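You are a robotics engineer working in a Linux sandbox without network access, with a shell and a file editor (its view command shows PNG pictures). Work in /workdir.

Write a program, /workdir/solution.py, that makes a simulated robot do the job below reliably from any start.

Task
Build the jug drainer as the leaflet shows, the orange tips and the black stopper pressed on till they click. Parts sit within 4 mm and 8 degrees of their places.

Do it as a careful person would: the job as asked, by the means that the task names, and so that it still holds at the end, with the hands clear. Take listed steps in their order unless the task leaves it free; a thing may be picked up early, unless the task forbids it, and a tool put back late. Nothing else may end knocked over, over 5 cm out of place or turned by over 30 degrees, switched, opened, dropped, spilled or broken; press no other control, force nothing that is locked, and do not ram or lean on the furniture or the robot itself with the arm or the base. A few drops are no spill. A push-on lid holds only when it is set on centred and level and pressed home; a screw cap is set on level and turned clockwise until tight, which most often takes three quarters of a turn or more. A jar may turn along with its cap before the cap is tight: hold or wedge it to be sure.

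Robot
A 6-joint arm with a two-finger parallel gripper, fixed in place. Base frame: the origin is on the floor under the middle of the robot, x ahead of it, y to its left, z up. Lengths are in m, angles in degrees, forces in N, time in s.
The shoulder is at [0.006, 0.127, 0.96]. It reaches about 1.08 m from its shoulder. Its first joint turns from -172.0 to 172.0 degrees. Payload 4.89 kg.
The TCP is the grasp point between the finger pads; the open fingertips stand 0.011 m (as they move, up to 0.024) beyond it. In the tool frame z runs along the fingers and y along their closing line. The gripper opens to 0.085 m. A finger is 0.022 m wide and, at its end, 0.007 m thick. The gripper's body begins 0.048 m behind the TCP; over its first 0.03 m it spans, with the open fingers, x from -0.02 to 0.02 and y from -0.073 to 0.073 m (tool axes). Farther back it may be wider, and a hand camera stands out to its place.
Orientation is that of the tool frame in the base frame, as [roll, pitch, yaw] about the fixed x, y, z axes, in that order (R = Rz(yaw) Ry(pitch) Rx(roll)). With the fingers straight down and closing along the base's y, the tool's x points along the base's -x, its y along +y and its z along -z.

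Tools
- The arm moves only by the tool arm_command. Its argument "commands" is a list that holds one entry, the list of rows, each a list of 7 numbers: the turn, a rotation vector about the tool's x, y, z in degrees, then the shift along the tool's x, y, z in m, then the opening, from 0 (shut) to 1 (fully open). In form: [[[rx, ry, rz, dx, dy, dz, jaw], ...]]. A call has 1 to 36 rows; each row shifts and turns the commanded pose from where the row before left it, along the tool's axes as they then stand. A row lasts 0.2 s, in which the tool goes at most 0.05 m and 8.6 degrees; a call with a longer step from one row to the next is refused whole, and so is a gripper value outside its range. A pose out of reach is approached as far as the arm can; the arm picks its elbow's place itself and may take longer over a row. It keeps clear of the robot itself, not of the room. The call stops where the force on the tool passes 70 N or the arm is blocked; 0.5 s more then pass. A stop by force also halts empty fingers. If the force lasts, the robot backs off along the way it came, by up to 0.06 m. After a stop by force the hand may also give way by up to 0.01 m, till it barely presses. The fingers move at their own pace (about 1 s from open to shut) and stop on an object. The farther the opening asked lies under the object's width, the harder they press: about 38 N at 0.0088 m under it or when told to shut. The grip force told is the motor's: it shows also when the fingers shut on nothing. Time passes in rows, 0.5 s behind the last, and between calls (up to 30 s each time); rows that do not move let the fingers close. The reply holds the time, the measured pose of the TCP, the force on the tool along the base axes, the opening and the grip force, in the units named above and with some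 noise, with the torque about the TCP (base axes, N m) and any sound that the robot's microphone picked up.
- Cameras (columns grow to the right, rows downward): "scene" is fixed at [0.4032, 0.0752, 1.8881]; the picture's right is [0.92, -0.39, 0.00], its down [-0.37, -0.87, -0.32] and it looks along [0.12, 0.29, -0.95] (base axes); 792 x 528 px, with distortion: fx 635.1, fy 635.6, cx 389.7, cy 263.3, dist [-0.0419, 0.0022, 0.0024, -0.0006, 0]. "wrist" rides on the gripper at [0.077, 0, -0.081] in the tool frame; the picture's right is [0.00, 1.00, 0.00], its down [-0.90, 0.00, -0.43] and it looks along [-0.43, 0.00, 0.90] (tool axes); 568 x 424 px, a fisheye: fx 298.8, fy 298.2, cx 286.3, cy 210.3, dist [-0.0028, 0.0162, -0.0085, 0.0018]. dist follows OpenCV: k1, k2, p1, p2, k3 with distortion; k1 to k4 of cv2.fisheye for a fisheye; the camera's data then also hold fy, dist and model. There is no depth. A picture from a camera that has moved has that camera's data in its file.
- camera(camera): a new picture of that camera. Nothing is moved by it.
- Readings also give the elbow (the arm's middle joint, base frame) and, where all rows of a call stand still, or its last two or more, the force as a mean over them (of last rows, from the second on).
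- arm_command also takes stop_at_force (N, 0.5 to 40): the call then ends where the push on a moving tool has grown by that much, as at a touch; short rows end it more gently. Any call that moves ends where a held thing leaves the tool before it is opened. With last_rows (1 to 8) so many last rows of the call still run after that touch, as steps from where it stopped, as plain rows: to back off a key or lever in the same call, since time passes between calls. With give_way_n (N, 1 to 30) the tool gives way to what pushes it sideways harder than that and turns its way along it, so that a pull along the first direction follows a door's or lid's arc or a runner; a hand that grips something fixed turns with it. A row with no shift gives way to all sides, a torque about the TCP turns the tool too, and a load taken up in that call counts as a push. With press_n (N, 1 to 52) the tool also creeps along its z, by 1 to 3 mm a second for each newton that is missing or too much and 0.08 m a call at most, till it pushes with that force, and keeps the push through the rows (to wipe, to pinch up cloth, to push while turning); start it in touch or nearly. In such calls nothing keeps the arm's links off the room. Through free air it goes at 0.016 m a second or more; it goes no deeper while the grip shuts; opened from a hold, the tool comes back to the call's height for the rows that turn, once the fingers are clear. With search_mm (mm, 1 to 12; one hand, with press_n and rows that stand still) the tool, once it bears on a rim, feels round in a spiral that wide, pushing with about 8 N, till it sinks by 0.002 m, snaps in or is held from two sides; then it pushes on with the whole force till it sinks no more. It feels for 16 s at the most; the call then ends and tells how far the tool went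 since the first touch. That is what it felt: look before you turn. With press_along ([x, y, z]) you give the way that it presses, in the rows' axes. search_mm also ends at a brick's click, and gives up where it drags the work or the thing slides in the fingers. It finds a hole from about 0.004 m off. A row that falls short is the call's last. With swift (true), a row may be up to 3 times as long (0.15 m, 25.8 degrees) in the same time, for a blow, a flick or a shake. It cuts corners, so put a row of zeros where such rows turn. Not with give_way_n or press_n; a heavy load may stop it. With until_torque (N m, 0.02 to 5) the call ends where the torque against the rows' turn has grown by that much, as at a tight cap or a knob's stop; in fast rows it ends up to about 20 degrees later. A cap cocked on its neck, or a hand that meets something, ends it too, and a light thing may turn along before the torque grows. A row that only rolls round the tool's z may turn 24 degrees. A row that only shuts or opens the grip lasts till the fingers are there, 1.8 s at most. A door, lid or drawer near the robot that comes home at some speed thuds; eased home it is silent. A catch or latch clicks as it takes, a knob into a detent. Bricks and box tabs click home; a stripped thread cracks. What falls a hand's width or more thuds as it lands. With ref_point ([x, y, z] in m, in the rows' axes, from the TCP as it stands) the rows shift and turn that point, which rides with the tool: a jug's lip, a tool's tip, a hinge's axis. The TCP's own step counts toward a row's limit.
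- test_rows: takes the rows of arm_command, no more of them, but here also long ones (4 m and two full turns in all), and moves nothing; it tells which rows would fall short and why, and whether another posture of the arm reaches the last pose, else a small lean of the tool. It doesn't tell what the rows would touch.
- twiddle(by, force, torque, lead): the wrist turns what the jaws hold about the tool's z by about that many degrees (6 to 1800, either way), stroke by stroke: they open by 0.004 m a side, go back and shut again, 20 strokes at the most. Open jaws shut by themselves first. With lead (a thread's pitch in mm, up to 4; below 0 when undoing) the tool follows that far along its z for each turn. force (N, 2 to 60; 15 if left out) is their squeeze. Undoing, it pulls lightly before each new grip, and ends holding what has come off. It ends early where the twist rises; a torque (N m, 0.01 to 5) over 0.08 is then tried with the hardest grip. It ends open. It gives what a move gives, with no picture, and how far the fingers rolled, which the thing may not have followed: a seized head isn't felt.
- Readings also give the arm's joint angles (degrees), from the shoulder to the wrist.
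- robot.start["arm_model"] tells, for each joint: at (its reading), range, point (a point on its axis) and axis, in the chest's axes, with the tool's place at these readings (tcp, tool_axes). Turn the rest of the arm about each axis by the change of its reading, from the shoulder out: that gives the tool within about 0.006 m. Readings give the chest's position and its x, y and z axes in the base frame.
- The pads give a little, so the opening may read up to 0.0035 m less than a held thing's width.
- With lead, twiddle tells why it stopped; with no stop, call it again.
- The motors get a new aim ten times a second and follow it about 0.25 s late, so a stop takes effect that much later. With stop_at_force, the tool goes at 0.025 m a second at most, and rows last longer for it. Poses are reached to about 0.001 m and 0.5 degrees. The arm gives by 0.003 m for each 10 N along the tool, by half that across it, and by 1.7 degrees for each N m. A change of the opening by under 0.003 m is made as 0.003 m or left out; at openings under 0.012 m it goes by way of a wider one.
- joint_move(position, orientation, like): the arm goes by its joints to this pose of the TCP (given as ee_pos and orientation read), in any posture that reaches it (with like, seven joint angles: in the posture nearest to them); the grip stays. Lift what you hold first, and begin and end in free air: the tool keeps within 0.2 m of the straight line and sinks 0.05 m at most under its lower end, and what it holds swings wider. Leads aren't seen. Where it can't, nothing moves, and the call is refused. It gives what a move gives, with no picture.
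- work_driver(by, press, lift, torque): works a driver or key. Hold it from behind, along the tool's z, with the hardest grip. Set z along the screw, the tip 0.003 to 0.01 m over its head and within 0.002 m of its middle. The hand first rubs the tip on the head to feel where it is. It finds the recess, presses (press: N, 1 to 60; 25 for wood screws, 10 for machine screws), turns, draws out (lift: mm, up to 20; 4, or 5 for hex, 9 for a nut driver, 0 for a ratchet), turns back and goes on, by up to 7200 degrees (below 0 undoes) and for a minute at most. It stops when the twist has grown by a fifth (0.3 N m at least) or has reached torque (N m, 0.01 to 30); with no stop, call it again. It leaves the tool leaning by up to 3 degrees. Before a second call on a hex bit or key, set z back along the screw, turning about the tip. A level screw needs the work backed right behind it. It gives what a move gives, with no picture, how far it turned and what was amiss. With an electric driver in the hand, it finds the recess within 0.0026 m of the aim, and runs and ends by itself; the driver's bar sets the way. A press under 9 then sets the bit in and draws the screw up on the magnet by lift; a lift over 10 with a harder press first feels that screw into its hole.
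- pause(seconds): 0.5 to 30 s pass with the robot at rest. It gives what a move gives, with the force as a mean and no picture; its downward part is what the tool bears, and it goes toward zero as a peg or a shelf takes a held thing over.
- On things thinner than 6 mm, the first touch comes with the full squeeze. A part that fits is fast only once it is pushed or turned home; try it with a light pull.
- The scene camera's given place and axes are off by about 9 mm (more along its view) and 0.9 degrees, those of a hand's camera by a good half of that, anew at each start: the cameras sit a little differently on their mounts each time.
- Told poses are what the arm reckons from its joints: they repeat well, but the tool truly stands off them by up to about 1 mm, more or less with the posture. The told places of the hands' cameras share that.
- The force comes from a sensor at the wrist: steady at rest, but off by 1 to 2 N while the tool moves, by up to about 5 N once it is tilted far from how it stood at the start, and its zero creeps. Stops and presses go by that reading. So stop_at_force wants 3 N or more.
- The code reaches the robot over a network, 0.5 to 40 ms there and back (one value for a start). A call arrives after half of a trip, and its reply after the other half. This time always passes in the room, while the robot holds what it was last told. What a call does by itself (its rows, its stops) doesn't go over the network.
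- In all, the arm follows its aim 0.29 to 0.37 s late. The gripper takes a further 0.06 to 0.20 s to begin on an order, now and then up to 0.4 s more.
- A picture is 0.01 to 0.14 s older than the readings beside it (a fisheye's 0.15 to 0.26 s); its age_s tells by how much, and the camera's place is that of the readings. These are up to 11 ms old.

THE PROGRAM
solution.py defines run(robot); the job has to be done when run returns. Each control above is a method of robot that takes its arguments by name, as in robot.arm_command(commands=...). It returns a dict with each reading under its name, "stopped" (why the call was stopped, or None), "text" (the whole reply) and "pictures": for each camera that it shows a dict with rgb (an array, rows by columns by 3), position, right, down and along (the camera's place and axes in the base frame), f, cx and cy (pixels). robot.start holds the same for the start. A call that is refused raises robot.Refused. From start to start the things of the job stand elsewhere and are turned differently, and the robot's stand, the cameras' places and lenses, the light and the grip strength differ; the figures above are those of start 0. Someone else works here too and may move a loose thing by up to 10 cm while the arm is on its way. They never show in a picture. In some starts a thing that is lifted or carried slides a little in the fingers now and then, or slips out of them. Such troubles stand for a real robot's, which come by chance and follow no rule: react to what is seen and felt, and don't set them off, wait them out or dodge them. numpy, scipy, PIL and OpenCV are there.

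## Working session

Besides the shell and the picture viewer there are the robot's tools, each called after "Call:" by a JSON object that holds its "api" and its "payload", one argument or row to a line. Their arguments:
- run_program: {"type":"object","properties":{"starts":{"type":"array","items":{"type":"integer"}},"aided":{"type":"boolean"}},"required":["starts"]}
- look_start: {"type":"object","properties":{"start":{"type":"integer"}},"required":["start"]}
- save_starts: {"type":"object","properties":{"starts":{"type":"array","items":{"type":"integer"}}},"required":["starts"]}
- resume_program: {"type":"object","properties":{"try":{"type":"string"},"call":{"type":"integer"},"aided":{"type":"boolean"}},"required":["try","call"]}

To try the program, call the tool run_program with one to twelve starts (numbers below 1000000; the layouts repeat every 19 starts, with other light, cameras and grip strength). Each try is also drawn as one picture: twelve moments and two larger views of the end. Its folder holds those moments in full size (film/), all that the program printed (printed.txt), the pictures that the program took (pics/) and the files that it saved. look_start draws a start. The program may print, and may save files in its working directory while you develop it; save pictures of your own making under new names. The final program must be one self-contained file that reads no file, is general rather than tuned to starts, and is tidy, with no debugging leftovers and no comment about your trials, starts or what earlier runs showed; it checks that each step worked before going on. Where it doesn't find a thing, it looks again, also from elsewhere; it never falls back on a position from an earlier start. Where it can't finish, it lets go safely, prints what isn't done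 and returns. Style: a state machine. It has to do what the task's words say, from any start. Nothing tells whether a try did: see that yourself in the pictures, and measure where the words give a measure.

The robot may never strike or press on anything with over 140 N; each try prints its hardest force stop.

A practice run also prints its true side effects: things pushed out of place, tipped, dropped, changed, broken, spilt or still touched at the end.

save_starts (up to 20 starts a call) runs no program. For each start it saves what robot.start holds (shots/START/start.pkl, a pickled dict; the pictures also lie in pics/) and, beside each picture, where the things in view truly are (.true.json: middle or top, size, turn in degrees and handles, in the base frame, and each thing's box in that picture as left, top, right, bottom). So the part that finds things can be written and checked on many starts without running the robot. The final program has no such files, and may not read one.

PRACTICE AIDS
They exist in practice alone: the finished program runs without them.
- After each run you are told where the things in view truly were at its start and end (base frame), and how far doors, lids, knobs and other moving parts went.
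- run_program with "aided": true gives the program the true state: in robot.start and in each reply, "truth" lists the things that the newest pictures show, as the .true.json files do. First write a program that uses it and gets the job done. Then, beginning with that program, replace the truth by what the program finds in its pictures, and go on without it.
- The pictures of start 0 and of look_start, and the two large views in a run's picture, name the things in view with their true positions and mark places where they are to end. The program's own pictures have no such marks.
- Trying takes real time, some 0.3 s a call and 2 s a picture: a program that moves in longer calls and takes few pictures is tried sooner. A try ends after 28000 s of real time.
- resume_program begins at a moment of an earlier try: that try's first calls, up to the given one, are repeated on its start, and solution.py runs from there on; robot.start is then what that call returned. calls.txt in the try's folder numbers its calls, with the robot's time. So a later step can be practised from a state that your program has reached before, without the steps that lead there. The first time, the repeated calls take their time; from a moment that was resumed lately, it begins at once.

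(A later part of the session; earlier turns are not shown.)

Call:
{"api": "run_program", "payload": {
  "starts": [1,2,4,7,8,11],
  "aided": true
}}

```text
start 1: the program ran to its end; ended at 956 s after 525 calls; force stops 0; side effects: none; picture: runs/014_start1/film.png
truly, at the start (base frame, m): jug drainer base middle [0.455, 0.374, 0.732], turned -41.0 degrees; jug post middle [0.16, 0.736, 0.794], turned -132.0 degrees; splash collar middle [0.113, 0.685, 0.724], turned -132.0 degrees; lid hoop middle [0.665, 0.085, 0.764], turned 135.0 degrees; jug post middle [0.224, 0.679, 0.794], turned -132.0 degrees; splash collar middle [0.177, 0.627, 0.724], turned -132.0 degrees; lid hoop middle [0.622, 0.127, 0.764], turned 135.0 degrees; jug post middle [0.287, 0.621, 0.794], turned -132.0 degrees; splash collar middle [0.24, 0.569, 0.724], turned -132.0 degrees; lid hoop middle [0.58, 0.17, 0.764], turned 135.0 degrees; drain disc middle [0.763, 0.02, 0.731], turned -134.0 degrees; spoon holder middle [0.663, 0.236, 0.754], turned 45.0 degrees; holder divider middle [0.727, 0.172, 0.764], turned 135.0 degrees; post tip middle [0.063, 0.63, 0.73], turned -132.0 degrees; post tip middle [0.127, 0.572, 0.73], turned -132.0 degrees; post tip middle [0.191, 0.514, 0.73], turned -132.0 degrees
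truly, at the end (base frame, m): jug drainer base middle [0.454, 0.373, 0.732], turned -41.0 degrees; lid hoop middle [0.358, 0.386, 0.775], turned 139.0 degrees; jug post middle [0.484, 0.407, 0.805], turned -144.0 degrees; splash collar middle [0.483, 0.407, 0.759], turned -144.0 degrees; lid hoop middle [0.33, 0.41, 0.775], turned 139.0 degrees; jug post middle [0.573, 0.33, 0.805], turned -148.0 degrees; splash collar middle [0.572, 0.33, 0.759], turned -131.0 degrees; lid hoop middle [0.302, 0.434, 0.775], turned 139.0 degrees; drain disc middle [0.41, 0.34, 0.743], turned -153.0 degrees; spoon holder middle [0.476, 0.282, 0.765], turned -41.0 degrees; holder divider middle [0.476, 0.281, 0.779], turned 139.0 degrees; post tip middle [0.484, 0.407, 0.881], turned -155.0 degrees; post tip middle [0.573, 0.33, 0.881], turned -144.0 degrees; drain stopper middle [0.531, 0.235, 0.74], turned 137.0 degrees; hoop board middle [0.686, 0.134, 0.722], turned 45.0 degrees; jug middle [0.767, 0.423, 0.797], turned -65.0 degrees
The jug drainer is built.

start 2: the program ran to its end; ended at 1118 s after 623 calls; force stops 0; side effects: none; picture: runs/014_start2/film.png
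truly, at the start (base frame, m): jug drainer base middle [0.531, 0.514, 0.732], turned -46.0 degrees; jug post middle [0.221, 0.876, 0.794], turned -133.0 degrees; splash collar middle [0.174, 0.824, 0.724], turned -133.0 degrees; lid hoop middle [0.732, 0.214, 0.764], turned 132.0 degrees; jug post middle [0.285, 0.818, 0.794], turned -133.0 degrees; splash collar middle [0.237, 0.766, 0.724], turned -133.0 degrees; lid hoop middle [0.692, 0.258, 0.764], turned 132.0 degrees; jug post middle [0.348, 0.76, 0.794], turned -133.0 degrees; splash collar middle [0.301, 0.708, 0.724], turned -133.0 degrees; lid hoop middle [0.652, 0.302, 0.764], turned 132.0 degrees; drain disc middle [0.838, 0.151, 0.73], turned -108.0 degrees; spoon holder middle [0.738, 0.365, 0.754], turned 42.0 degrees; holder divider middle [0.799, 0.298, 0.764], turned 132.0 degrees; post tip middle [0.124, 0.77, 0.73], turned -133.0 degrees; post tip middle [0.187, 0.712, 0.73], turned -133.0 degrees; post tip middle [0.251, 0.654, 0.73], turned -133.0 degrees
truly, at the end (base frame, m): jug drainer base middle [0.531, 0.514, 0.732], turned -46.0 degrees; jug post middle [0.481, 0.63, 0.805], turned -134.0 degrees; splash collar middle [0.482, 0.63, 0.759], turned -140.0 degrees; lid hoop middle [0.434, 0.537, 0.776], turned 134.0 degrees; jug post middle [0.563, 0.545, 0.805], turned 26.0 degrees; splash collar middle [0.563, 0.545, 0.759], turned -142.0 degrees; lid hoop middle [0.409, 0.563, 0.776], turned 134.0 degrees; jug post middle [0.645, 0.46, 0.805], turned -115.0 degrees; splash collar middle [0.645, 0.459, 0.759], turned -150.0 degrees; lid hoop middle [0.385, 0.589, 0.775], turned 134.0 degrees; drain disc middle [0.484, 0.485, 0.743], turned -75.0 degrees; spoon holder middle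 [0.544, 0.421, 0.765], turned 134.0 degrees; holder divider middle [0.544, 0.421, 0.779], turned 134.0 degrees; post tip middle [0.481, 0.63, 0.881], turned -131.0 degrees; post tip middle [0.563, 0.545, 0.881], turned -146.0 degrees; post tip middle [0.645, 0.46, 0.881], turned -135.0 degrees
The jug drainer is built.

start 4: the program ran to its end; ended at 900 s after 509 calls; force stops 0; side effects: none; picture: runs/014_start4/film.png
truly, at the start (base frame, m): jug drainer base middle [0.532, 0.378, 0.732], turned -43.0 degrees; jug post middle [0.246, 0.757, 0.794], turned -139.0 degrees; splash collar middle [0.194, 0.71, 0.724], turned -139.0 degrees; lid hoop middle [0.74, 0.078, 0.764], turned 134.0 degrees; jug post middle [0.303, 0.692, 0.794], turned -139.0 degrees; splash collar middle [0.251, 0.646, 0.724], turned -139.0 degrees; lid hoop middle [0.698, 0.121, 0.764], turned 134.0 degrees; jug post middle [0.36, 0.628, 0.794], turned -139.0 degrees; splash collar middle [0.307, 0.581, 0.724], turned -139.0 degrees; lid hoop middle [0.656, 0.164, 0.764], turned 134.0 degrees; drain disc middle [0.85, -0.037, 0.723], turned -120.0 degrees; spoon holder middle [0.74, 0.229, 0.754], turned 44.0 degrees; holder divider middle [0.803, 0.165, 0.764], turned 134.0 degrees; post tip middle [0.138, 0.661, 0.73], turned -139.0 degrees; post tip middle [0.195, 0.597, 0.73], turned -139.0 degrees; post tip middle [0.252, 0.532, 0.73], turned -139.0 degrees
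truly, at the end (base frame, m): jug drainer base middle [0.532, 0.378, 0.732], turned -43.0 degrees; jug post middle [0.476, 0.491, 0.805], turned -150.0 degrees; splash collar middle [0.476, 0.49, 0.759], turned -148.0 degrees; lid hoop middle [0.433, 0.395, 0.775], turned 137.0 degrees; jug post middle [0.562, 0.41, 0.805], turned -140.0 degrees; splash collar middle [0.563, 0.411, 0.759], turned -146.0 degrees; lid hoop middle [0.409, 0.418, 0.775], turned 137.0 degrees; jug post middle [0.649, 0.331, 0.805], turned -151.0 degrees; splash collar middle [0.649, 0.331, 0.759], turned -153.0 degrees; lid hoop middle [0.381, 0.443, 0.775], turned 138.0 degrees; drain disc middle [0.486, 0.346, 0.743], turned -118.0 degrees; spoon holder middle [0.552, 0.286, 0.765], turned -43.0 degrees; holder divider middle [0.552, 0.286, 0.779], turned 137.0 degrees; post tip middle [0.476, 0.491, 0.881], turned -154.0 degrees; post tip middle [0.562, 0.411, 0.881], turned -136.0 degrees; drain stopper middle [0.605, 0.238, 0.74], turned -6.0 degrees
The jug drainer is built.

start 7: the program ran to its end; ended at 944 s after 556 calls; force stops 0; side effects: none; picture: runs/014_start7/film.png
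truly, at the start (base frame, m): jug drainer base middle [0.397, 0.456, 0.732], turned -45.0 degrees; jug post middle [0.125, 0.803, 0.794], turned -132.0 degrees; splash collar middle [0.078, 0.751, 0.724], turned -132.0 degrees; lid hoop middle [0.594, 0.156, 0.764], turned 135.0 degrees; jug post middle [0.189, 0.745, 0.794], turned -132.0 degrees; splash collar middle [0.142, 0.693, 0.724], turned -132.0 degrees; lid hoop middle [0.552, 0.198, 0.764], turned 135.0 degrees; jug post middle [0.253, 0.688, 0.794], turned -132.0 degrees; splash collar middle [0.206, 0.636, 0.724], turned -132.0 degrees; lid hoop middle [0.509, 0.241, 0.764], turned 135.0 degrees; drain disc middle [0.751, 0.06, 0.723], turned 88.0 degrees; spoon holder middle [0.592, 0.307, 0.754], turned 45.0 degrees; holder divider middle [0.657, 0.243, 0.764], turned 135.0 degrees; post tip middle [0.029, 0.696, 0.73], turned -132.0 degrees; post tip middle [0.093, 0.638, 0.73], turned -132.0 degrees; post tip middle [0.157, 0.581, 0.73], turned -132.0 degrees
truly, at the end (base frame, m): jug drainer base middle [0.397, 0.456, 0.732], turned -45.0 degrees; jug post middle [0.345, 0.571, 0.805], turned -132.0 degrees; splash collar middle [0.345, 0.571, 0.759], turned -130.0 degrees; lid hoop middle [0.301, 0.474, 0.775], turned 135.0 degrees; jug post middle [0.428, 0.487, 0.805], turned -141.0 degrees; splash collar middle [0.428, 0.488, 0.759], turned -139.0 degrees; lid hoop middle [0.275, 0.501, 0.775], turned 135.0 degrees; jug post middle [0.512, 0.404, 0.805], turned -137.0 degrees; splash collar middle [0.512, 0.404, 0.759], turned -134.0 degrees; lid hoop middle [0.249, 0.527, 0.775], turned 136.0 degrees; drain disc middle [0.35, 0.426, 0.743], turned 22.0 degrees; spoon holder middle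 [0.412, 0.364, 0.765], turned 135.0 degrees; holder divider middle [0.412, 0.364, 0.779], turned 135.0 degrees; post tip middle [0.345, 0.571, 0.881], turned -128.0 degrees; post tip middle [0.429, 0.487, 0.881], turned -135.0 degrees; post tip middle [0.512, 0.404, 0.881], turned -135.0 degrees
The jug drainer is built.

start 8: the program ran to its end; ended at 695 s after 314 calls; force stops 0; side effects: none; picture: runs/014_start8/film.png
truly, at the start (base frame, m): jug drainer base middle [0.465, 0.526, 0.732], turned -45.0 degrees; jug post middle [0.194, 0.873, 0.794], turned -143.0 degrees; splash collar middle [0.137, 0.831, 0.724], turned -143.0 degrees; lid hoop middle [0.665, 0.226, 0.764], turned 135.0 degrees; jug post middle [0.245, 0.804, 0.794], turned -143.0 degrees; splash collar middle [0.189, 0.762, 0.724], turned -143.0 degrees; lid hoop middle [0.622, 0.269, 0.764], turned 135.0 degrees; jug post middle [0.296, 0.735, 0.794], turned -143.0 degrees; splash collar middle [0.24, 0.693, 0.724], turned -143.0 degrees; lid hoop middle [0.58, 0.311, 0.764], turned 135.0 degrees; drain disc middle [0.823, 0.154, 0.723], turned 55.0 degrees; spoon holder middle [0.663, 0.378, 0.754], turned 45.0 degrees; holder divider middle [0.727, 0.314, 0.764], turned 135.0 degrees; post tip middle [0.078, 0.787, 0.73], turned -143.0 degrees; post tip middle [0.129, 0.718, 0.73], turned -143.0 degrees; post tip middle [0.18, 0.649, 0.73], turned -143.0 degrees
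truly, at the end (base frame, m): jug drainer base middle [0.465, 0.526, 0.732], turned -45.0 degrees; jug post middle [0.444, 0.685, 0.798], turned -130.0 degrees; splash collar middle [0.137, 0.831, 0.724], turned -143.0 degrees; lid hoop middle [0.665, 0.226, 0.764], turned 135.0 degrees; jug post middle [0.496, 0.559, 0.805], turned -150.0 degrees; splash collar middle [0.189, 0.762, 0.724], turned -143.0 degrees; lid hoop middle [0.622, 0.269, 0.764], turned 135.0 degrees; jug post middle [0.58, 0.475, 0.805], turned -147.0 degrees; splash collar middle [0.24, 0.693, 0.724], turned -143.0 degrees; lid hoop middle [0.58, 0.311, 0.764], turned 135.0 degrees; drain disc middle [0.823, 0.154, 0.723], turned 55.0 degrees; spoon holder middle [0.663, 0.378, 0.754], turned 45.0 degrees; holder divider middle [0.727, 0.314, 0.764], turned 135.0 degrees; post tip middle [0.078, 0.787, 0.73], turned -143.0 degrees; post tip middle [0.129, 0.718, 0.73], turned -143.0 degrees; post tip middle [0.18, 0.649, 0.73], turned -143.0 degrees
Not done: post 3, collar 1, collar 2, collar 3, orange tip 1, orange tip 2, orange tip 3, hoop 1, hoop 2, hoop 3, stopper 1, drain disc 1, spoon holder 1, divider 1

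start 11: the program ran to its end; ended at 904 s after 519 calls; force stops 0; side effects: none; picture: runs/014_start11/film.png
truly, at the start (base frame, m): jug drainer base middle [0.432, 0.446, 0.732], turned -48.0 degrees; jug post middle [0.179, 0.797, 0.794], turned -140.0 degrees; splash collar middle [0.125, 0.752, 0.724], turned -140.0 degrees; lid hoop middle [0.647, 0.154, 0.764], turned 137.0 degrees; jug post middle [0.234, 0.731, 0.794], turned -140.0 degrees; splash collar middle [0.18, 0.686, 0.724], turned -140.0 degrees; lid hoop middle [0.603, 0.195, 0.764], turned 137.0 degrees; jug post middle [0.289, 0.665, 0.794], turned -140.0 degrees; splash collar middle [0.236, 0.62, 0.724], turned -140.0 degrees; lid hoop middle [0.56, 0.236, 0.764], turned 137.0 degrees; drain disc middle [0.834, 0.059, 0.723], turned 157.0 degrees; spoon holder middle [0.641, 0.305, 0.754], turned 47.0 degrees; holder divider middle [0.707, 0.243, 0.764], turned 137.0 degrees; post tip middle [0.068, 0.704, 0.73], turned -140.0 degrees; post tip middle [0.124, 0.638, 0.73], turned -140.0 degrees; post tip middle [0.179, 0.572, 0.73], turned -140.0 degrees
truly, at the end (base frame, m): jug drainer base middle [0.431, 0.446, 0.732], turned -48.0 degrees; jug post middle [0.385, 0.563, 0.805], turned -144.0 degrees; splash collar middle [0.385, 0.563, 0.759], turned -143.0 degrees; jug post middle [0.464, 0.476, 0.805], turned -143.0 degrees; splash collar middle [0.464, 0.476, 0.759], turned -157.0 degrees; lid hoop middle [0.312, 0.497, 0.775], turned 132.0 degrees; jug post middle [0.544, 0.389, 0.805], turned -141.0 degrees; splash collar middle [0.544, 0.389, 0.759], turned -149.0 degrees; lid hoop middle [0.287, 0.524, 0.775], turned 132.0 degrees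; drain disc middle [0.383, 0.419, 0.743], turned 149.0 degrees; spoon holder middle [0.442, 0.353, 0.765], turned 132.0 degrees; holder divider middle [0.442, 0.352, 0.779], turned 132.0 degrees; post tip middle [0.385, 0.563, 0.881], turned -157.0 degrees; post tip middle [0.544, 0.389, 0.881], turned -143.0 degrees; drain stopper middle [0.491, 0.3, 0.74], turned 34.0 degrees; hoop board middle [0.667, 0.204, 0.722], turned 47.0 degrees
The jug drainer is built.
```

```bash
cd /workdir && ls && wc -l src/*.py dev/*.py && ls tries 2>/dev/null | tail -12
```

```text
__pycache__
dev
pics
runs
shots
solution.py
src
start0
view
    92 src/a_head.py
   230 src/b_parts.py
   328 src/c_vision.py
   191 src/d_plan.py
   117 src/e_hand.py
   455 src/f_job.py
   134 dev/aided.py
    31 dev/basegeo.py
    32 dev/basegeo2.py
    20 dev/e1.py
    32 dev/e2.py
    17 dev/e3.py
     8 dev/ed.py
    70 dev/edge.py
    33 dev/geo.py
     8 dev/h_survey.py
    45 dev/lib.py
    14 dev/mont.py
     5 dev/show.py
    21 dev/slides.py
    18 dev/t.py
    13 dev/t1.py
     9 dev/t10.py
    26 dev/t11.py
    31 dev/t2.py
    16 dev/t3.py
     9 dev/t4.py
    27 dev/t5.py
    13 dev/t6.py
    12 dev/t7.py
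     8 dev/t8.py
    12 dev/t9.py
    46 dev/tv.py
    19 dev/v.py
    72 dev/y_dev.py
  2214 total
```

```bash
cd /workdir && cat src/a_head.py src/b_parts.py
```

```text
"""Builds the jug drainer, step by step as its leaflet shows.

Lengths are in mm and angles in degrees. A pose is a 4 x 4 matrix, in the robot's base frame
unless it is said otherwise; most functions also take whole stacks of poses.
"""
from dataclasses import dataclass, replace
from functools import cached_property

import cv2
import numpy as np
from scipy.spatial.transform import Rotation

X, Y, Z = np.eye(3)


# ---------------------------------------------------------------- poses

def unit(v):
    return v / (np.linalg.norm(v, axis=-1, keepdims=True) + 1e-12)


def shift(offset):
    offset = np.asarray(offset, float)
    pose = np.tile(np.eye(4), offset.shape[:-1] + (1, 1))
    pose[..., :3, 3] = offset
    return pose


def turn(axis, angle=1.0):
    """The turn about an axis through the origin; without an angle, by a rotation vector."""
    vector = np.asarray(axis, float) * np.asarray(angle, float)[..., None]
    pose = shift(np.zeros(vector.shape))
    matrices = Rotation.from_rotvec(vector.reshape(-1, 3), degrees=True).as_matrix()
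    pose[..., :3, :3] = matrices.reshape(vector.shape + (3,))
    return pose


def frame(origin, axes):
    """The pose with this origin whose axes are the columns of a nearly orthogonal matrix."""
    pose = shift(origin)
    pose[:3, :3] = Rotation.from_matrix(axes).as_matrix()
    return pose


def nudge(steps):
    """Poses from six numbers each: a shift and a rotation vector."""
    return shift(steps[..., :3]) @ turn(steps[..., 3:])


def inverse(pose):
    return np.linalg.inv(pose)


def origin(pose):
    return pose[..., :3, 3]


def apply(pose, points):
    moved = np.atleast_2d(points) @ np.swapaxes(pose[..., :3, :3], -1, -2) + origin(pose)[..., None, :]
    return moved if np.ndim(points) > 1 else moved[..., 0, :]


def distance(a, b):
    return np.linalg.norm(np.subtract(a, b), axis=-1)


def angle_between(a, b):
    return np.degrees(np.arccos(np.clip(np.sum(unit(a) * unit(b), -1), -1, 1)))


def rotation_vector(start, end):
    """The turn from one pose to another, about the axes of the first."""
    return Rotation.from_matrix(start[:3, :3].T @ end[:3, :3]).as_rotvec(degrees=True)


def bearing(v):
    return np.degrees(np.arctan2(v[..., 1], v[..., 0]))


def wrap(angle):
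    return (angle + 180) % 360 - 180


def grid(*axes):
    """All combinations of the given values, one in each row."""
    return np.stack(np.meshgrid(*axes, indexing="ij"), -1).reshape(-1, len(axes)).astype(float)


def ramp(value, zero, one):
    return np.clip((value - zero) / (one - zero), 0, 1)


# ---------------------------------------------------------------- the kit

BOARD, WOOD, ORANGE, WHITE, BLACK, GREEN, RIM, STEEL, HOLED = range(9)


def ring(radius, z, x=0.0, y=0.0, count=24):
    angles = np.arange(count) * 2 * np.pi / count
    return np.c_[x + radius * np.cos(angles), y + radius * np.sin(angles), np.full(count, z)]


def lathe(*profile):
    """The corners of a round body, from (radius, height) pairs."""
    return np.vstack([ring(radius, z) for radius, z in profile])


def rod(start, end, radius):
    axis = unit(np.subtract(end, start))
    rim = ring(radius, 0, count=12) @ np.array([X, np.cross(axis, X), axis])
    return np.vstack([rim + start, rim + end])


def slab(half_x, half_y, heights, bevel=0.0, x=0.0, y=0.0):
    """The corners of a box with bevelled upright edges; with one height, of a flat polygon."""
    corners = [grid([-a, a], [-b, b], heights) for a, b in ((half_x - bevel, half_y), (half_x, half_y - bevel))]
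    return np.vstack(corners) + (x, y, 0)


@dataclass
class Piece:
    """A convex piece of a part, or a flat mark on it that shows from one side only."""
    corners: np.ndarray
    material: int
    facing: np.ndarray = None
    hollow: bool = False


@dataclass
class Hold:
    """A way to grip a part: the pads close along an axis on a line of contact."""
    axis: np.ndarray
    width: float
    line: tuple
    aims: tuple
    slant: float = 0
    cost: float = 0


@dataclass
class Telltale:
    """Spots on one face that tell a pose from its twin of the same outline: the light ones
    outshine the dark ones by more than the margin only in the true pose."""
    twin: np.ndarray
    facing: np.ndarray
    light: np.ndarray
    dark: np.ndarray
    margin: float


@dataclass(eq=False)
class Kind:
    """A kind of part. Its origin is the middle of its foot, and its z points up when it is built in."""
    name: str
    pieces: list
    seats: list = ()
    holds: list = ()
    rests: list = ()
    topples_upright: tuple = ()
    spins: int = 24
    reversible: bool = False
    entry: float = 0
    let_go: float = 0
    clicks: bool = False
    checked_above: float = -np.inf
    hidden_below: float = -np.inf
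    jig: tuple = None
    telltales: list = ()
    least_score: float = 0.45

    @cached_property
    def corners(self):
        return np.vstack([piece.corners for piece in self.pieces])

    @cached_property
    def middle(self):
        return (self.corners.min(0) + self.corners.max(0)) / 2

    @cached_property
    def radius(self):
        return distance(self.corners, self.middle).max()

    @property
    def round(self):
        return self.spins > 2

    @cached_property
    def flip(self):
        return shift(self.middle) @ turn(Y, 180) @ shift(-self.middle)

    @cached_property
    def crown(self):
        """The upper part of it, by which it is checked once it is built in."""
        return replace(self, hidden_below=self.checked_above)

    @cached_property
    def inverted(self):
        solid = [piece for piece in self.pieces if piece.facing is None]
        return replace(self, pieces=[replace(piece, corners=apply(self.flip, piece.corners)) for piece in solid])

    @cached_property
    def surface(self):
        return self.templates[::29, :, :3].reshape(-1, 3)

    def outline(self, eye, count):
        """Points along the edges that show from the eye, their outward normals and their pieces."""
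        ahead = unit(self.middle - eye)
        across = unit(np.cross(ahead, X if abs(ahead[0]) < 0.8 else Y))
        plane = np.c_[across, np.cross(ahead, across)]
        loops = []
        for number, piece in enumerate(self.pieces):
            rays = piece.corners - eye
            if piece.facing is None or unit(rays.mean(0)) @ piece.facing < -0.3:
                flat = rays @ plane / np.maximum(rays @ ahead, 1)[:, None]
                hull = cv2.convexHull(1000 * flat.astype(np.float32), returnPoints=False).ravel()
                starts, ends = rays[hull], rays[np.roll(hull, -1)]
                normals = unit(np.cross(ends, starts))
                loops.append((number, starts, ends, normals, distance(flat[hull], flat[np.roll(hull, -1)])))
        spacing = sum(loop[-1].sum() for loop in loops) / count
        found = []
        for number, starts, ends, normals, lengths in loops:
            piece = self.pieces[number]
            along = np.interp(np.arange(spacing / 2, lengths.sum(), spacing),
                              np.r_[0, lengths.cumsum()], np.arange(len(lengths) + 1))
            edge = np.minimum(along.astype(int), len(lengths) - 1)
            rays = starts[edge] + (along - edge)[:, None] * (ends - starts)[edge]
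            shown = rays[:, 2] + eye[2] > self.hidden_below
            for other, _, _, walls, _ in loops:
                if other != number and piece.facing is None and self.pieces[other].facing is None:
                    shown &= (rays @ walls.T).max(1) > 0.5
            outward = normals[edge] * (-1 if piece.hollow else 1)
            found.append(np.c_[rays + eye, outward, np.full(len(rays), number)][shown])
        found = np.vstack(found)
        return found[:, :3], found[:, 3:6], found[:, 6].astype(int)

    @cached_property
    def templates(self):
        """Outlines with equally many points, from every 15 degrees of latitude and longitude.
        Short edges get more than their share of the points, so that the ends of a long part count."""
        table = []
        for down, around in np.radians(grid(np.arange(7.5, 180, 15), np.arange(-172.5, 180, 15))):
            eye = 300 * np.array([np.sin(down) * np.cos(around), np.sin(down) * np.sin(around), np.cos(down)])
            points, normals, pieces = self.outline(self.middle + eye * max(1, self.radius / 100), 240)
            materials = [self.pieces[number].material for number in pieces]
            shares = np.cumsum((np.maximum(normals @ normals.T, 0) ** 8).sum(1) ** -0.5)
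            chosen = np.searchsorted(shares, (np.arange(40) + 0.5) / 40 * shares[-1])
            table.append(np.c_[points, normals, materials][chosen])
        return np.array(table, np.float32)


def upright_line(low, high):
    return (0, 0, low), (0, 0, high)


def socket_marks(x, y, z, inner, outer):
    return [Piece(ring(outer, z, x, y), RIM, Z), Piece(ring(inner, z, x, y), RIM, Z, hollow=True)]


BOARD_HEIGHT = 9
FLOOR = 20
POST_SOCKETS = [(118, 45), (0, 45), (-118, 45)]
HOOP_SOCKETS = [(-155, -54), (-118, -54), (-81, -54)]
WELL, FRAME, PEG = (-12, -54), (76, -54), (148, -54)

TRAY = Kind("base", [Piece(slab(180, 100, [0, 24], 3), GREEN)], spins=2)
BASE = Kind("base", [
    *[mark for x, y in POST_SOCKETS for mark in socket_marks(x, y, 43.2, 8.1, 13.8)],
    *[mark for x, y in HOOP_SOCKETS for leg in (-26, 26) for mark in socket_marks(x, y + leg, 34.6, 3.2, 7.3)],
    *socket_marks(*WELL, 26.7, 24.5, 28.7),
    Piece(slab(30.7, 30.7, [33.2], 2, *FRAME), RIM, Z),
    Piece(slab(26.4, 26.4, [33.2], 1, *FRAME), RIM, Z, hollow=True),
    Piece(lathe((4.1, FLOOR), (4.1, 30)) + (*PEG, 0), GREEN)], spins=1)

POST = Kind(
    "post", [Piece(lathe((8, 0), (8, 140)), WOOD), Piece(lathe((5, 140), (5, 150)), WOOD)],
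    seats=[(x, y, FLOOR) for x, y in POST_SOCKETS], entry=24, checked_above=90, jig=(14, 14, 25), least_score=0.52,
    holds=[Hold(Y, 16, upright_line(0, 140), (0.8, 0.65), slant=25)], rests=(0, 77, 90, 103))
COLLAR = Kind(
    "collar", [Piece(lathe((26, 0), (26, 10)), WHITE),
               Piece(ring(9.5, 10), WHITE, Z, hollow=True), Piece(ring(9.5, 0), WHITE, -Z, hollow=True)],
    seats=[(x, y, 44) for x, y in POST_SOCKETS], entry=126, let_go=68, reversible=True, least_score=0.55,
    holds=[Hold(Y, 52, upright_line(0, 10), (0.5,))], rests=(0, 90))
TIP = Kind(
    "orange tip", [Piece(lathe((12, 0), (12, 14), (11.1, 17.1), (8.5, 19.7), (4.6, 21.4), (0.5, 22)), ORANGE)],
    seats=[(x, y, FLOOR + 140) for x, y in POST_SOCKETS], entry=10, clicks=True,
    holds=[Hold(Y, 24, upright_line(0, 14), (0.5,))], rests=(0, 90, 180), topples_upright=(15, 30))
HOOP = Kind(
    "hoop", [Piece(rod((0, -16, 85), (0, 16, 85), 6), WHITE),
             *[Piece(rod((0, side * y0, z0), (0, side * y1, z1), 3), STEEL) for side in (-1, 1)
               for y0, z0, y1, z1 in ((26, 0, 26, 76), (26, 76, 23.4, 82.4), (23.4, 82.4, 16, 85))]],
    seats=[(x, y, FLOOR) for x, y in HOOP_SOCKETS], entry=15, checked_above=18, spins=2, jig=(7, 33, 15), least_score=0.6,
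    holds=[Hold(Y, 58, upright_line(0, 76), (0.95, 0.85)),
           Hold(X, 12, ((0, -16, 85), (0, 16, 85)), (0.5,), cost=1)], rests=(0, 88))
STOPPER = Kind(
    "stopper", [Piece(lathe((12, 0), (12, 17), (10, 19)), BLACK)],
    seats=[(*PEG, FLOOR)], entry=10, clicks=True, least_score=0.65,
    telltales=[Telltale(shift(19 * Z) @ turn(Y, 180), -Z, ring(7.5, 0), ring(2, 0), 0.08)],
    holds=[Hold(Y, 24, upright_line(0, 17), (0.6,))], rests=(0, 90, 180), topples_upright=(15, 30))
DISC = Kind(
    "drain disc", [Piece(lathe((24, 0), (24, 4)), HOLED), Piece(lathe((5.5, 4), (5.5, 26)), STEEL),
                   Piece(ring(5.5, 26), STEEL, Z)],
    seats=[(*WELL, FLOOR)], entry=8,
    holds=[Hold(Y, 11, upright_line(5, 26), (0.6,)), Hold(Y, 48, upright_line(0, 4), (0.5,), cost=1)],
    rests=(0, 132), topples_upright=(15, 30))
HOLDER = Kind(
    "spoon holder", [Piece(slab(26, 26, [0, 70], 2), WHITE), Piece(slab(26, 26, [70], 2), WHITE, Z),
                     Piece(slab(23.4, 23.4, [70], 1), WHITE, Z, hollow=True)],
    seats=[(*FRAME, FLOOR)], entry=13.5, checked_above=15, spins=2, least_score=0.5,
    telltales=[Telltale(shift(70 * Z) @ turn(Y, 180), Z, slab(24.7, 24.7, [70], 15), slab(17, 17, [70], 9), 0.15),
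               Telltale(turn(Z, 90), Z, grid([-3.6, 3.6], [-21.5, -20.5, 20.5, 21.5], [68.5]),
                        grid([-7, 0, 7], [-21.5, -20.5, 20.5, 21.5], [68.5]), 0.1)],
    holds=[Hold(axis, 52, upright_line(0, 70), (0.8, 0.65)) for axis in (X, Y)],
    rests=(0, 90, 180), topples_upright=(12,))
DIVIDER = Kind(
    "divider", [Piece(slab(2, 22.5, [0, 90]), ORANGE)],
    seats=[(*FRAME, FLOOR + 4)], entry=66, checked_above=70, spins=2, reversible=True, jig=(8, 28, 12), least_score=0.38,
    holds=[Hold(Y, 45, upright_line(0, 90), (0.9, 0.8)), Hold(X, 4, upright_line(0, 90), (0.9,), cost=1)],
    rests=(0, 90))

LEAFLET_ORDER = [POST, COLLAR, TIP, HOOP, STOPPER, DISC, HOLDER, DIVIDER]
```

```bash
cd /workdir && cat src/c_vision.py
```

```text
# ---------------------------------------------------------------- pictures

def fingertip(gap):
    """How far the fingertips stand beyond the TCP at this opening."""
    return 24.3 - 57.15 + np.sqrt(57.15 ** 2 - (gap / 2 - 5.8) ** 2)


def told_pose(shot):
    return frame(1000 * np.array(shot["position"]), np.c_[shot["right"], shot["down"], shot["along"]])


class Picture:
    """A picture redrawn as a pinhole camera would see it, with the hand's own fingers masked out."""
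    FISHEYE = np.array([[300.0, 0, 420], [0, 300, 265], [0, 0, 1]])

    def __init__(self, shot, mount, white=None, tool=None, gap=None):
        lens = np.array([[shot["f"], 0, shot["cx"]], [0, shot["fy"], shot["cy"]], [0, 0, 1]])
        raw = np.asarray(shot["rgb"], np.float32)
        dist = np.array(shot["dist"], float)
        if shot["model"] == "fisheye":
            self.lens = self.FISHEYE
            maps = cv2.fisheye.initUndistortRectifyMap(lens, dist, np.eye(3), self.lens, (840, 480), cv2.CV_32FC1)
        else:
            self.lens = lens
            maps = cv2.initUndistortRectifyMap(lens, dist, None, lens, raw.shape[1::-1], cv2.CV_32FC1)
        self.told = told_pose(shot)
        self.camera = self.told @ mount
        self.valid = cv2.remap(np.ones(raw.shape[:2], np.uint8), *maps, cv2.INTER_NEAREST)
        self.valid = cv2.erode(self.valid, np.ones((9, 9)), borderValue=0)
        if tool is not None:
            self.mask_hand(tool, gap)
        rgb = cv2.remap(cv2.GaussianBlur(raw, (0, 0), 0.6), *maps, cv2.INTER_LINEAR)
        pixels = rgb[self.valid > 0][::7]
        self.white = np.percentile(pixels, 93, axis=0) if white is None else white
        brightest = np.percentile((pixels / self.white).max(1), 93)
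        self.rgb = (rgb / (self.white * brightest)).astype(np.float32)

    def mask_hand(self, tool, gap):
        half, tip = gap / 2, fingertip(gap)
        pad = grid([-12.5, 12.5], [half - 1, half + 10], [tip + 1.5, tip - 45])
        link = np.vstack([grid([-16, 16], [half + 3, half + 22], [tip - 30]), grid([-21, 21], [4, 75], [-50])])
        for corners in (pad, pad * (1, -1, 1), link, link * (1, -1, 1), grid([-21, 21], [-75, 75], [-45, -60])):
            pixels = np.clip(self.project(apply(tool, corners)), -3000, 3000)
            cv2.fillConvexPoly(self.valid, cv2.convexHull(pixels.astype(np.int32)), 0)

    def pixels(self, local):
        return local[..., :2] / np.maximum(local[..., 2:], 1) * self.lens.diagonal()[:2].astype(local.dtype) \
            + self.lens[:2, 2].astype(local.dtype)

    def project(self, points):
        return self.pixels(apply(inverse(self.camera), points))

    def index(self, pixels):
        """Where these pixels lie in the flattened picture; its border is never valid."""
        height, width = self.valid.shape
        return (np.clip(pixels[..., 1] + 0.5, 0, height - 1).astype(np.int32) * width
                + np.clip(pixels[..., 0] + 0.5, 0, width - 1).astype(np.int32))

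    @cached_property
    def logs(self):
        return np.log(self.rgb + np.float32(0.08))

    def dots(self):
        """For each pixel: how dark the darkest small round dot near it is."""
        light = self.logs.mean(2)
        layers = []
        for radius in (3, 5, 7):
            circle = cv2.circle(np.zeros((2 * radius + 1,) * 2, np.uint8), (radius, radius), radius, 1)
            depth = cv2.erode(light, circle) - cv2.GaussianBlur(light, (0, 0), radius / 5)
            layers.append(cv2.dilate(depth, cv2.getStructuringElement(cv2.MORPH_ELLIPSE, (4 * radius + 1,) * 2)))
        return np.max(layers, 0)

    @cached_property
    def materials(self):
        """For each material and pixel: how well the colour suits it, from 0 to 1."""
        red, green, blue = cv2.split(cv2.GaussianBlur(self.logs, (0, 0), 0.7))
        redness, yellowness, light = red - green, green - blue, self.rgb.max(2)
        grey = ramp(abs(redness - 0.02), 0.2, 0.12) * ramp(abs(yellowness - 0.04), 0.3, 0.2)
        tan = ramp(redness, 0.42, 0.34) * ramp(yellowness, 0.17, 0.27)
        maps = {
            BOARD: tan * ramp(redness, 0.03, 0.1),
            WOOD: tan * ramp(redness, -0.14, -0.05),
            ORANGE: ramp(redness, 0.3, 0.42),
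            WHITE: grey * ramp(light, 0.25, 0.4),
            BLACK: grey * ramp(light, 0.5, 0.35),
            GREEN: ramp(redness, -0.08, -0.16),
            RIM: ramp(redness, -0.02, -0.1),
            STEEL: np.ones_like(light),
            HOLED: ramp(abs(redness), 0.22, 0.14) * ramp(self.dots() * (1 + 2 * ramp(light, 0.9, 1.1)), 0.04, 0.16)}
        return np.array([maps[material].ravel() for material in range(len(maps))], np.float32)


# ---------------------------------------------------------------- finding and fitting

def match(kind, poses, pictures, reach, every=1, shown=0.6):
    """For each pose, from 0 to 1: has the outline the part's colour inside and another one outside?
    It scores less where a smaller share of the outline than shown is in sight."""
    if len(poses) > 4000:
        return np.concatenate([match(kind, chunk, pictures, reach, every, shown)
                               for chunk in np.array_split(poses, len(poses) // 4000 + 1)])
    total, seen = np.zeros((2, len(poses)))
    for picture in pictures:
        local = (inverse(picture.camera) @ poses).astype(np.float32)
        axes = np.swapaxes(local[:, :3, :3], 1, 2)
        eye = -np.einsum("nij,nj->ni", axes, origin(local)) - kind.middle
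        cell = np.minimum(angle_between(eye, Z) // 15, 11) * 24 + (bearing(eye) + 180) // 15 % 24
        outline = kind.templates[cell.astype(int), ::every]
        points = outline[..., :3] @ axes + origin(local)[:, None]
        normals = outline[..., 3:6] @ axes * np.float32(reach)
        inner, outer = (picture.index(picture.pixels(points + side * normals)) for side in (-1, 1))
        valid = picture.valid.take(inner) & picture.valid.take(outer)
        logs = picture.logs.reshape(-1, 3)
        contrast = np.abs(logs.take(inner, 0) - logs.take(outer, 0)) @ np.ones(3, np.float32)
        suits = picture.materials[outline[..., 6].astype(np.int32), inner]
        total += (valid * suits * contrast ** 2 / (contrast ** 2 + 0.09)).mean(1)
        seen += valid.mean(1)
    return total / np.maximum(seen, shown * min(len(pictures), 2))


def climb(kind, poses, pictures, spread, reaches, pivots=None, tries=80):
    """Improves each pose by ever smaller random steps about its pivot; gives the poses and their scores."""
    random = np.random.default_rng(0)
    spread = np.array(spread, float)
    scores = np.zeros(len(poses))
    for reach in reaches:
        steps = random.normal(size=(len(poses), tries, 6)) * spread * random.uniform(0.2, 1, (len(poses), tries, 1))
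        steps[:, 0] = 0
        about = (shift(apply(poses, kind.middle)) if pivots is None else pivots)[:, None]
        trials = about @ nudge(steps) @ inverse(about) @ poses[:, None]
        scores = match(kind, trials.reshape(-1, 4, 4), pictures, reach).reshape(len(poses), tries)
        poses, scores = trials[np.arange(len(poses)), scores.argmax(1)], scores.max(1)
        spread *= 0.85
    return poses, scores


def attitudes(kind, tilt, step):
    """The ways a part can lie at this tilt with its middle over the origin, a step apart at its rim."""
    tilted = turn(Y, tilt) @ shift(-kind.middle)
    corners = apply(tilted, kind.corners)
    span = 360 / kind.spins if tilt % 180 == 0 else 360
    count = 1 if span < 90 else int(np.radians(span) * distance(corners[:, :2], 0).max() / (1.6 * step)) + 1
    return shift(-Z * corners[:, 2].min()) @ turn(Z, np.arange(count) * span / count) @ tilted


def peaks(kind, poses, scores, apart, most):
    """The numbers of the best poses that lie apart from one another."""
    ends = apply(poses, kind.middle + np.array([[0, 0, -0.5], [0, 0, 0.5]]) * kind.middle[2])
    order, chosen = np.argsort(-scores), []
    while len(order) and len(chosen) < most:
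        chosen.append(order[0])
        order = order[distance(ends[order], ends[order[0]]).max(1) > apart]
    return chosen


def search(kind, pictures, spots, tilts, step=3.0):
    """Looks for parts that rest on any of the spots. Gives (score, pose) pairs, the best first."""
    turned = np.concatenate([attitudes(kind, tilt, step) for tilt in tilts])
    views = np.array([unit(apply(inverse(picture.camera), spots + Z * kind.middle[2]))[:, 2] for picture in pictures])
    found = []
    for number, picture in enumerate(pictures):
        mine = spots[views.argmax(0) == number]
        if len(mine) == 0:
            continue
        near = [pictures[other] for other in np.argsort(-views[:, views.argmax(0) == number].mean(1))[:3]]
        scores = np.array([match(kind, shift(mine) @ attitude, [picture], step, every=3) for attitude in turned])
        which, where = np.unravel_index(np.argsort(-scores, axis=None)[:6000], scores.shape)
        poses = shift(mine[where]) @ turned[which]
        poses = poses[peaks(kind, poses, match(kind, poses, near, step), 3 * step, 16)]
        sway = np.degrees(1.2 * step / kind.radius)
        poses, scores = climb(kind, poses, near, [step, step, 1.5 * step, sway, sway, sway],
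                              step * np.array([1, 1, 1, 0.8, 0.8, 0.7, 0.7, 0.7]))
        found += zip(scores, poses)
    return sorted(found, key=lambda pair: -pair[0])


def measure_edges(kind, pose, picture, reach):
    """Looks across the outline for the true edges. Gives the outline's points and the planes through
    the camera that hold those edges, both in the camera's frame, and a weight for each."""
    local = inverse(picture.camera) @ pose
    points, normals, numbers = kind.outline(origin(inverse(local)), int(np.clip(4 * kind.radius, 100, 600)))
    points, across = apply(local, points), unit((normals @ local[:3, :3].T)[:, :2])
    pixels = picture.pixels(points)
    offsets = np.arange(-reach - 2, reach + 2.1, 0.5)
    lines = pixels[:, None] + offsets[:, None] * across[:, None]
    profile = sum(cv2.remap(picture.rgb, (lines + step * across[:, None, ::-1] * (-1, 1)).astype(np.float32),
                            None, cv2.INTER_LINEAR) for step in (-1, 0, 1))
    drop = (profile[:, :-2] - profile[:, 2:]) / (profile.mean((1, 2), keepdims=True) + 0.2)
    material = np.array([kind.pieces[number].material for number in numbers])[:, None]
    strength = np.select([material == RIM, material == BLACK], [drop.mean(2), -drop.mean(2)],
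                         np.sqrt((drop ** 2).mean(2)))
    suits = picture.materials[material, picture.index(lines[:, :-4] - across[:, None])]
    before, peak, after = strength[:, :-2], strength[:, 1:-1], strength[:, 2:]
    merit = np.where((peak > before) & (peak >= after), peak, 0) * (0.3 + 0.7 * suits)
    merit *= np.exp(-0.5 * (offsets[2:-2] / reach) ** 2)
    best = np.arange(len(points)), merit.argmax(1)
    bend = np.minimum(before[best] - 2 * peak[best] + after[best], -1e-9)
    offset = offsets[2:-2][best[1]] + np.clip(0.25 * (before[best] - after[best]) / bend, -0.5, 0.5)
    edges = pixels + offset[:, None] * across
    planes = np.c_[across, -(across * edges).sum(1)] @ picture.lens / np.maximum(points[:, 2:], 1)
    usable = picture.valid.take(picture.index(pixels)) & picture.valid.take(picture.index(edges))
    return points, planes, usable * (merit[best] > 0.015) * np.minimum(merit[best] / 0.06, 1)


def fit(kind, pose, pictures, doubt, reaches=(4, 3, 2, 2), pivot=None, calibrate=False):
    """Fits a pose to the edges in the pictures. doubt is how far it may be off: three shifts and three
    turns about the pivot's axes. With calibrate, the camera's mount in the pictures is fitted too."""
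    pivot = shift(apply(pose, kind.middle)) if pivot is None else pivot
    stiffness = 1 / np.r_[doubt, [5, 5, 5, 1, 1, 1] if calibrate else [1e-4] * 6] ** 2
    change = np.zeros(12)
    for reach in reaches:
        slopes, misses, weights = [], [], []
        for picture in pictures:
            points, planes, weight = measure_edges(kind, pose, picture, reach)
            about = inverse(picture.camera) @ pivot
            pull, arm = planes @ about[:3, :3], apply(inverse(about), points)
            slopes.append(np.c_[pull, np.radians(np.cross(arm, pull)), -planes, -np.radians(np.cross(points, planes))])
            misses.append((points * planes).sum(1))
            weights.append(weight)
        slopes, misses, weights = np.vstack(slopes), np.concatenate(misses), np.concatenate(weights)
        step = np.zeros(12)
        for _ in range(8):
            weighted = slopes.T * weights / (1 + ((misses + slopes @ step) / max(0.4, reach / 5)) ** 2)
            step = -np.linalg.solve(weighted @ slopes + np.diag(stiffness), weighted @ misses + stiffness * change)
        change += step
        pose = pivot @ nudge(step[:6]) @ inverse(pivot) @ pose
        if calibrate:
            for picture in pictures:
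                picture.camera = picture.camera @ nudge(step[6:])
    return pose


def level(pose):
    """The same pose with its z straight up."""
    return shift(origin(pose)) @ turn(Z, bearing(pose[:3, 0]))


def agreement(kind, pose, pictures):
    """The share of the outline that lies on an edge in the pictures, to within about half a pixel."""
    shares = []
    for picture in pictures:
        points, planes, weight = measure_edges(kind, pose, picture, 2)
        seen = picture.valid.take(picture.index(picture.pixels(points))) > 0
        shares.append((weight / (1 + ((points * planes).sum(1) / 0.7) ** 2))[seen])
    shares = np.concatenate(shares)
    return shares.sum() / max(len(shares), 30)


def likeness(kind, pose, pictures):
    return agreement(kind, pose, pictures) + match(kind, pose[None], pictures, 1.2)[0]


def telltale_evidence(sign, pose, pictures):
    """Above zero if the telltale shows where this pose puts it, below if it is missing there."""
    evidence = 0
    for picture in pictures:
        squareness = unit(origin(inverse(pose) @ picture.camera)) @ sign.facing
        light, dark = (picture.index(picture.project(apply(pose, spots))) for spots in (sign.light, sign.dark))
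        if picture.valid.take(light).all():
            logs = picture.logs.mean(2)
            evidence += ramp(squareness, 0.25, 0.7) * (logs.take(light).mean() - logs.take(dark).mean() - sign.margin)
    return evidence


def is_upside_down(kind, pose, pictures):
    """Does a part in its seat look more like one that is in the wrong way up?"""
    if kind.telltales:
        return distance(follow_telltales(replace(kind, telltales=kind.telltales[:1]), pose, pictures)[:3, 2], Z) > 1
    right, wrong = (likeness(shape.crown, fit(shape.crown, pose, pictures, np.ones(6)), pictures)
                    for shape in (kind, kind.inverted))
    return wrong > right + 0.05


def follow_telltales(kind, pose, pictures):
    for sign in kind.telltales:
        pose = max(pose, pose @ sign.twin, key=lambda pose: telltale_evidence(sign, pose, pictures))
    return pose


def lay_to_rest(kind, pose, terrain):
    """The nearest pose in which the part rests flat on the ground."""
    tilt = min(kind.rests, key=lambda rest: abs(rest - angle_between(pose[:3, 2], Z)))
    heading = bearing(pose[:3, 2]) if tilt % 180 else bearing(pose[:3, 1]) - 90
    middle = apply(pose, kind.middle)
    return shift(middle - terrain.above(terrain.ground, middle) * Z) @ turn(Z, heading) @ attitudes(kind, tilt, np.inf)[0]


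def refine(kind, guesses, pictures, terrain, untouched):
    """Fits each guess at a part's pose, also upside down and at rest, to close pictures, and gives the
    likeliest. A part at rest is likelier than a leaning one, and an untouched one most likely upright."""
    sway = np.degrees(2 / kind.radius)
    lean = sway if kind.jig else 0.01
    guesses = np.array(guesses if kind.reversible else [*guesses, *(guess @ kind.flip for guess in guesses)])
    climbed, _ = climb(kind, guesses, pictures, [1.5, 1.5, 2.5, sway, sway, sway], [2, 2, 1.5, 1.5, 1.2, 1], tries=200)
    rated = []
    for guess in climbed:
        free = fit(kind, guess, pictures, [2, 2, 2, sway, sway, sway])
        if kind.reversible and free[2, 2] < 0:
            free = free @ kind.flip
        resting, _ = climb(kind, lay_to_rest(kind, free, terrain)[None], pictures, [2, 2, 0, 0, 0, sway], [2, 1.5, 1.2])
        resting = fit(kind, resting[0], pictures, [2, 2, 0.05, lean, lean, sway], (3, 2, 2))
        for pose, bonus in ((free, 0), (resting, 0.12)):
            sunk = -terrain.above(terrain.ground, apply(pose, kind.corners)).min()
            bonus += 0.12 * (untouched and pose[2, 2] > 0.9) - 0.05 * max(sunk - 2, 0)
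            rated.append((likeness(kind, pose, pictures) + bonus, pose))
    return follow_telltales(kind, max(rated, key=lambda pair: pair[0])[1], pictures)


def find_boards(kit, pictures):
    """The top corners of the wooden boards that the parts are laid out on."""
    xs, ys = np.arange(-750, 750, 3), np.arange(-220, 190, 3)
    points = apply(kit, grid(xs, ys, [BOARD_HEIGHT]))
    wood, seen = np.zeros((2, len(points)))
    for picture in pictures:
        index = picture.index(picture.project(points))
        weight = picture.valid.take(index) * ramp(unit(apply(inverse(picture.camera), points))[:, 2], 0.7, 0.9)
        wood += weight * picture.materials[BOARD, index]
        seen += weight
    mask = (wood > 0.5 * seen + 0.05).astype(np.uint8).reshape(len(xs), len(ys))
    mask = cv2.morphologyEx(mask, cv2.MORPH_OPEN, np.ones((3, 3)))
    boards = []
    for contour in cv2.findContours(mask, cv2.RETR_EXTERNAL, cv2.CHAIN_APPROX_SIMPLE)[0]:
        filled = cv2.morphologyEx(cv2.fillPoly(np.zeros_like(mask), [contour], 1), cv2.MORPH_OPEN, np.ones((7, 7)))
        if filled.sum() > 1500:
            cells = cv2.boxPoints(cv2.minAreaRect(np.argwhere(filled).astype(np.float32)))
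            boards.append(apply(kit, np.c_[3 * cells + (xs[0], ys[0]), np.full(4, BOARD_HEIGHT)]))
    return boards
```

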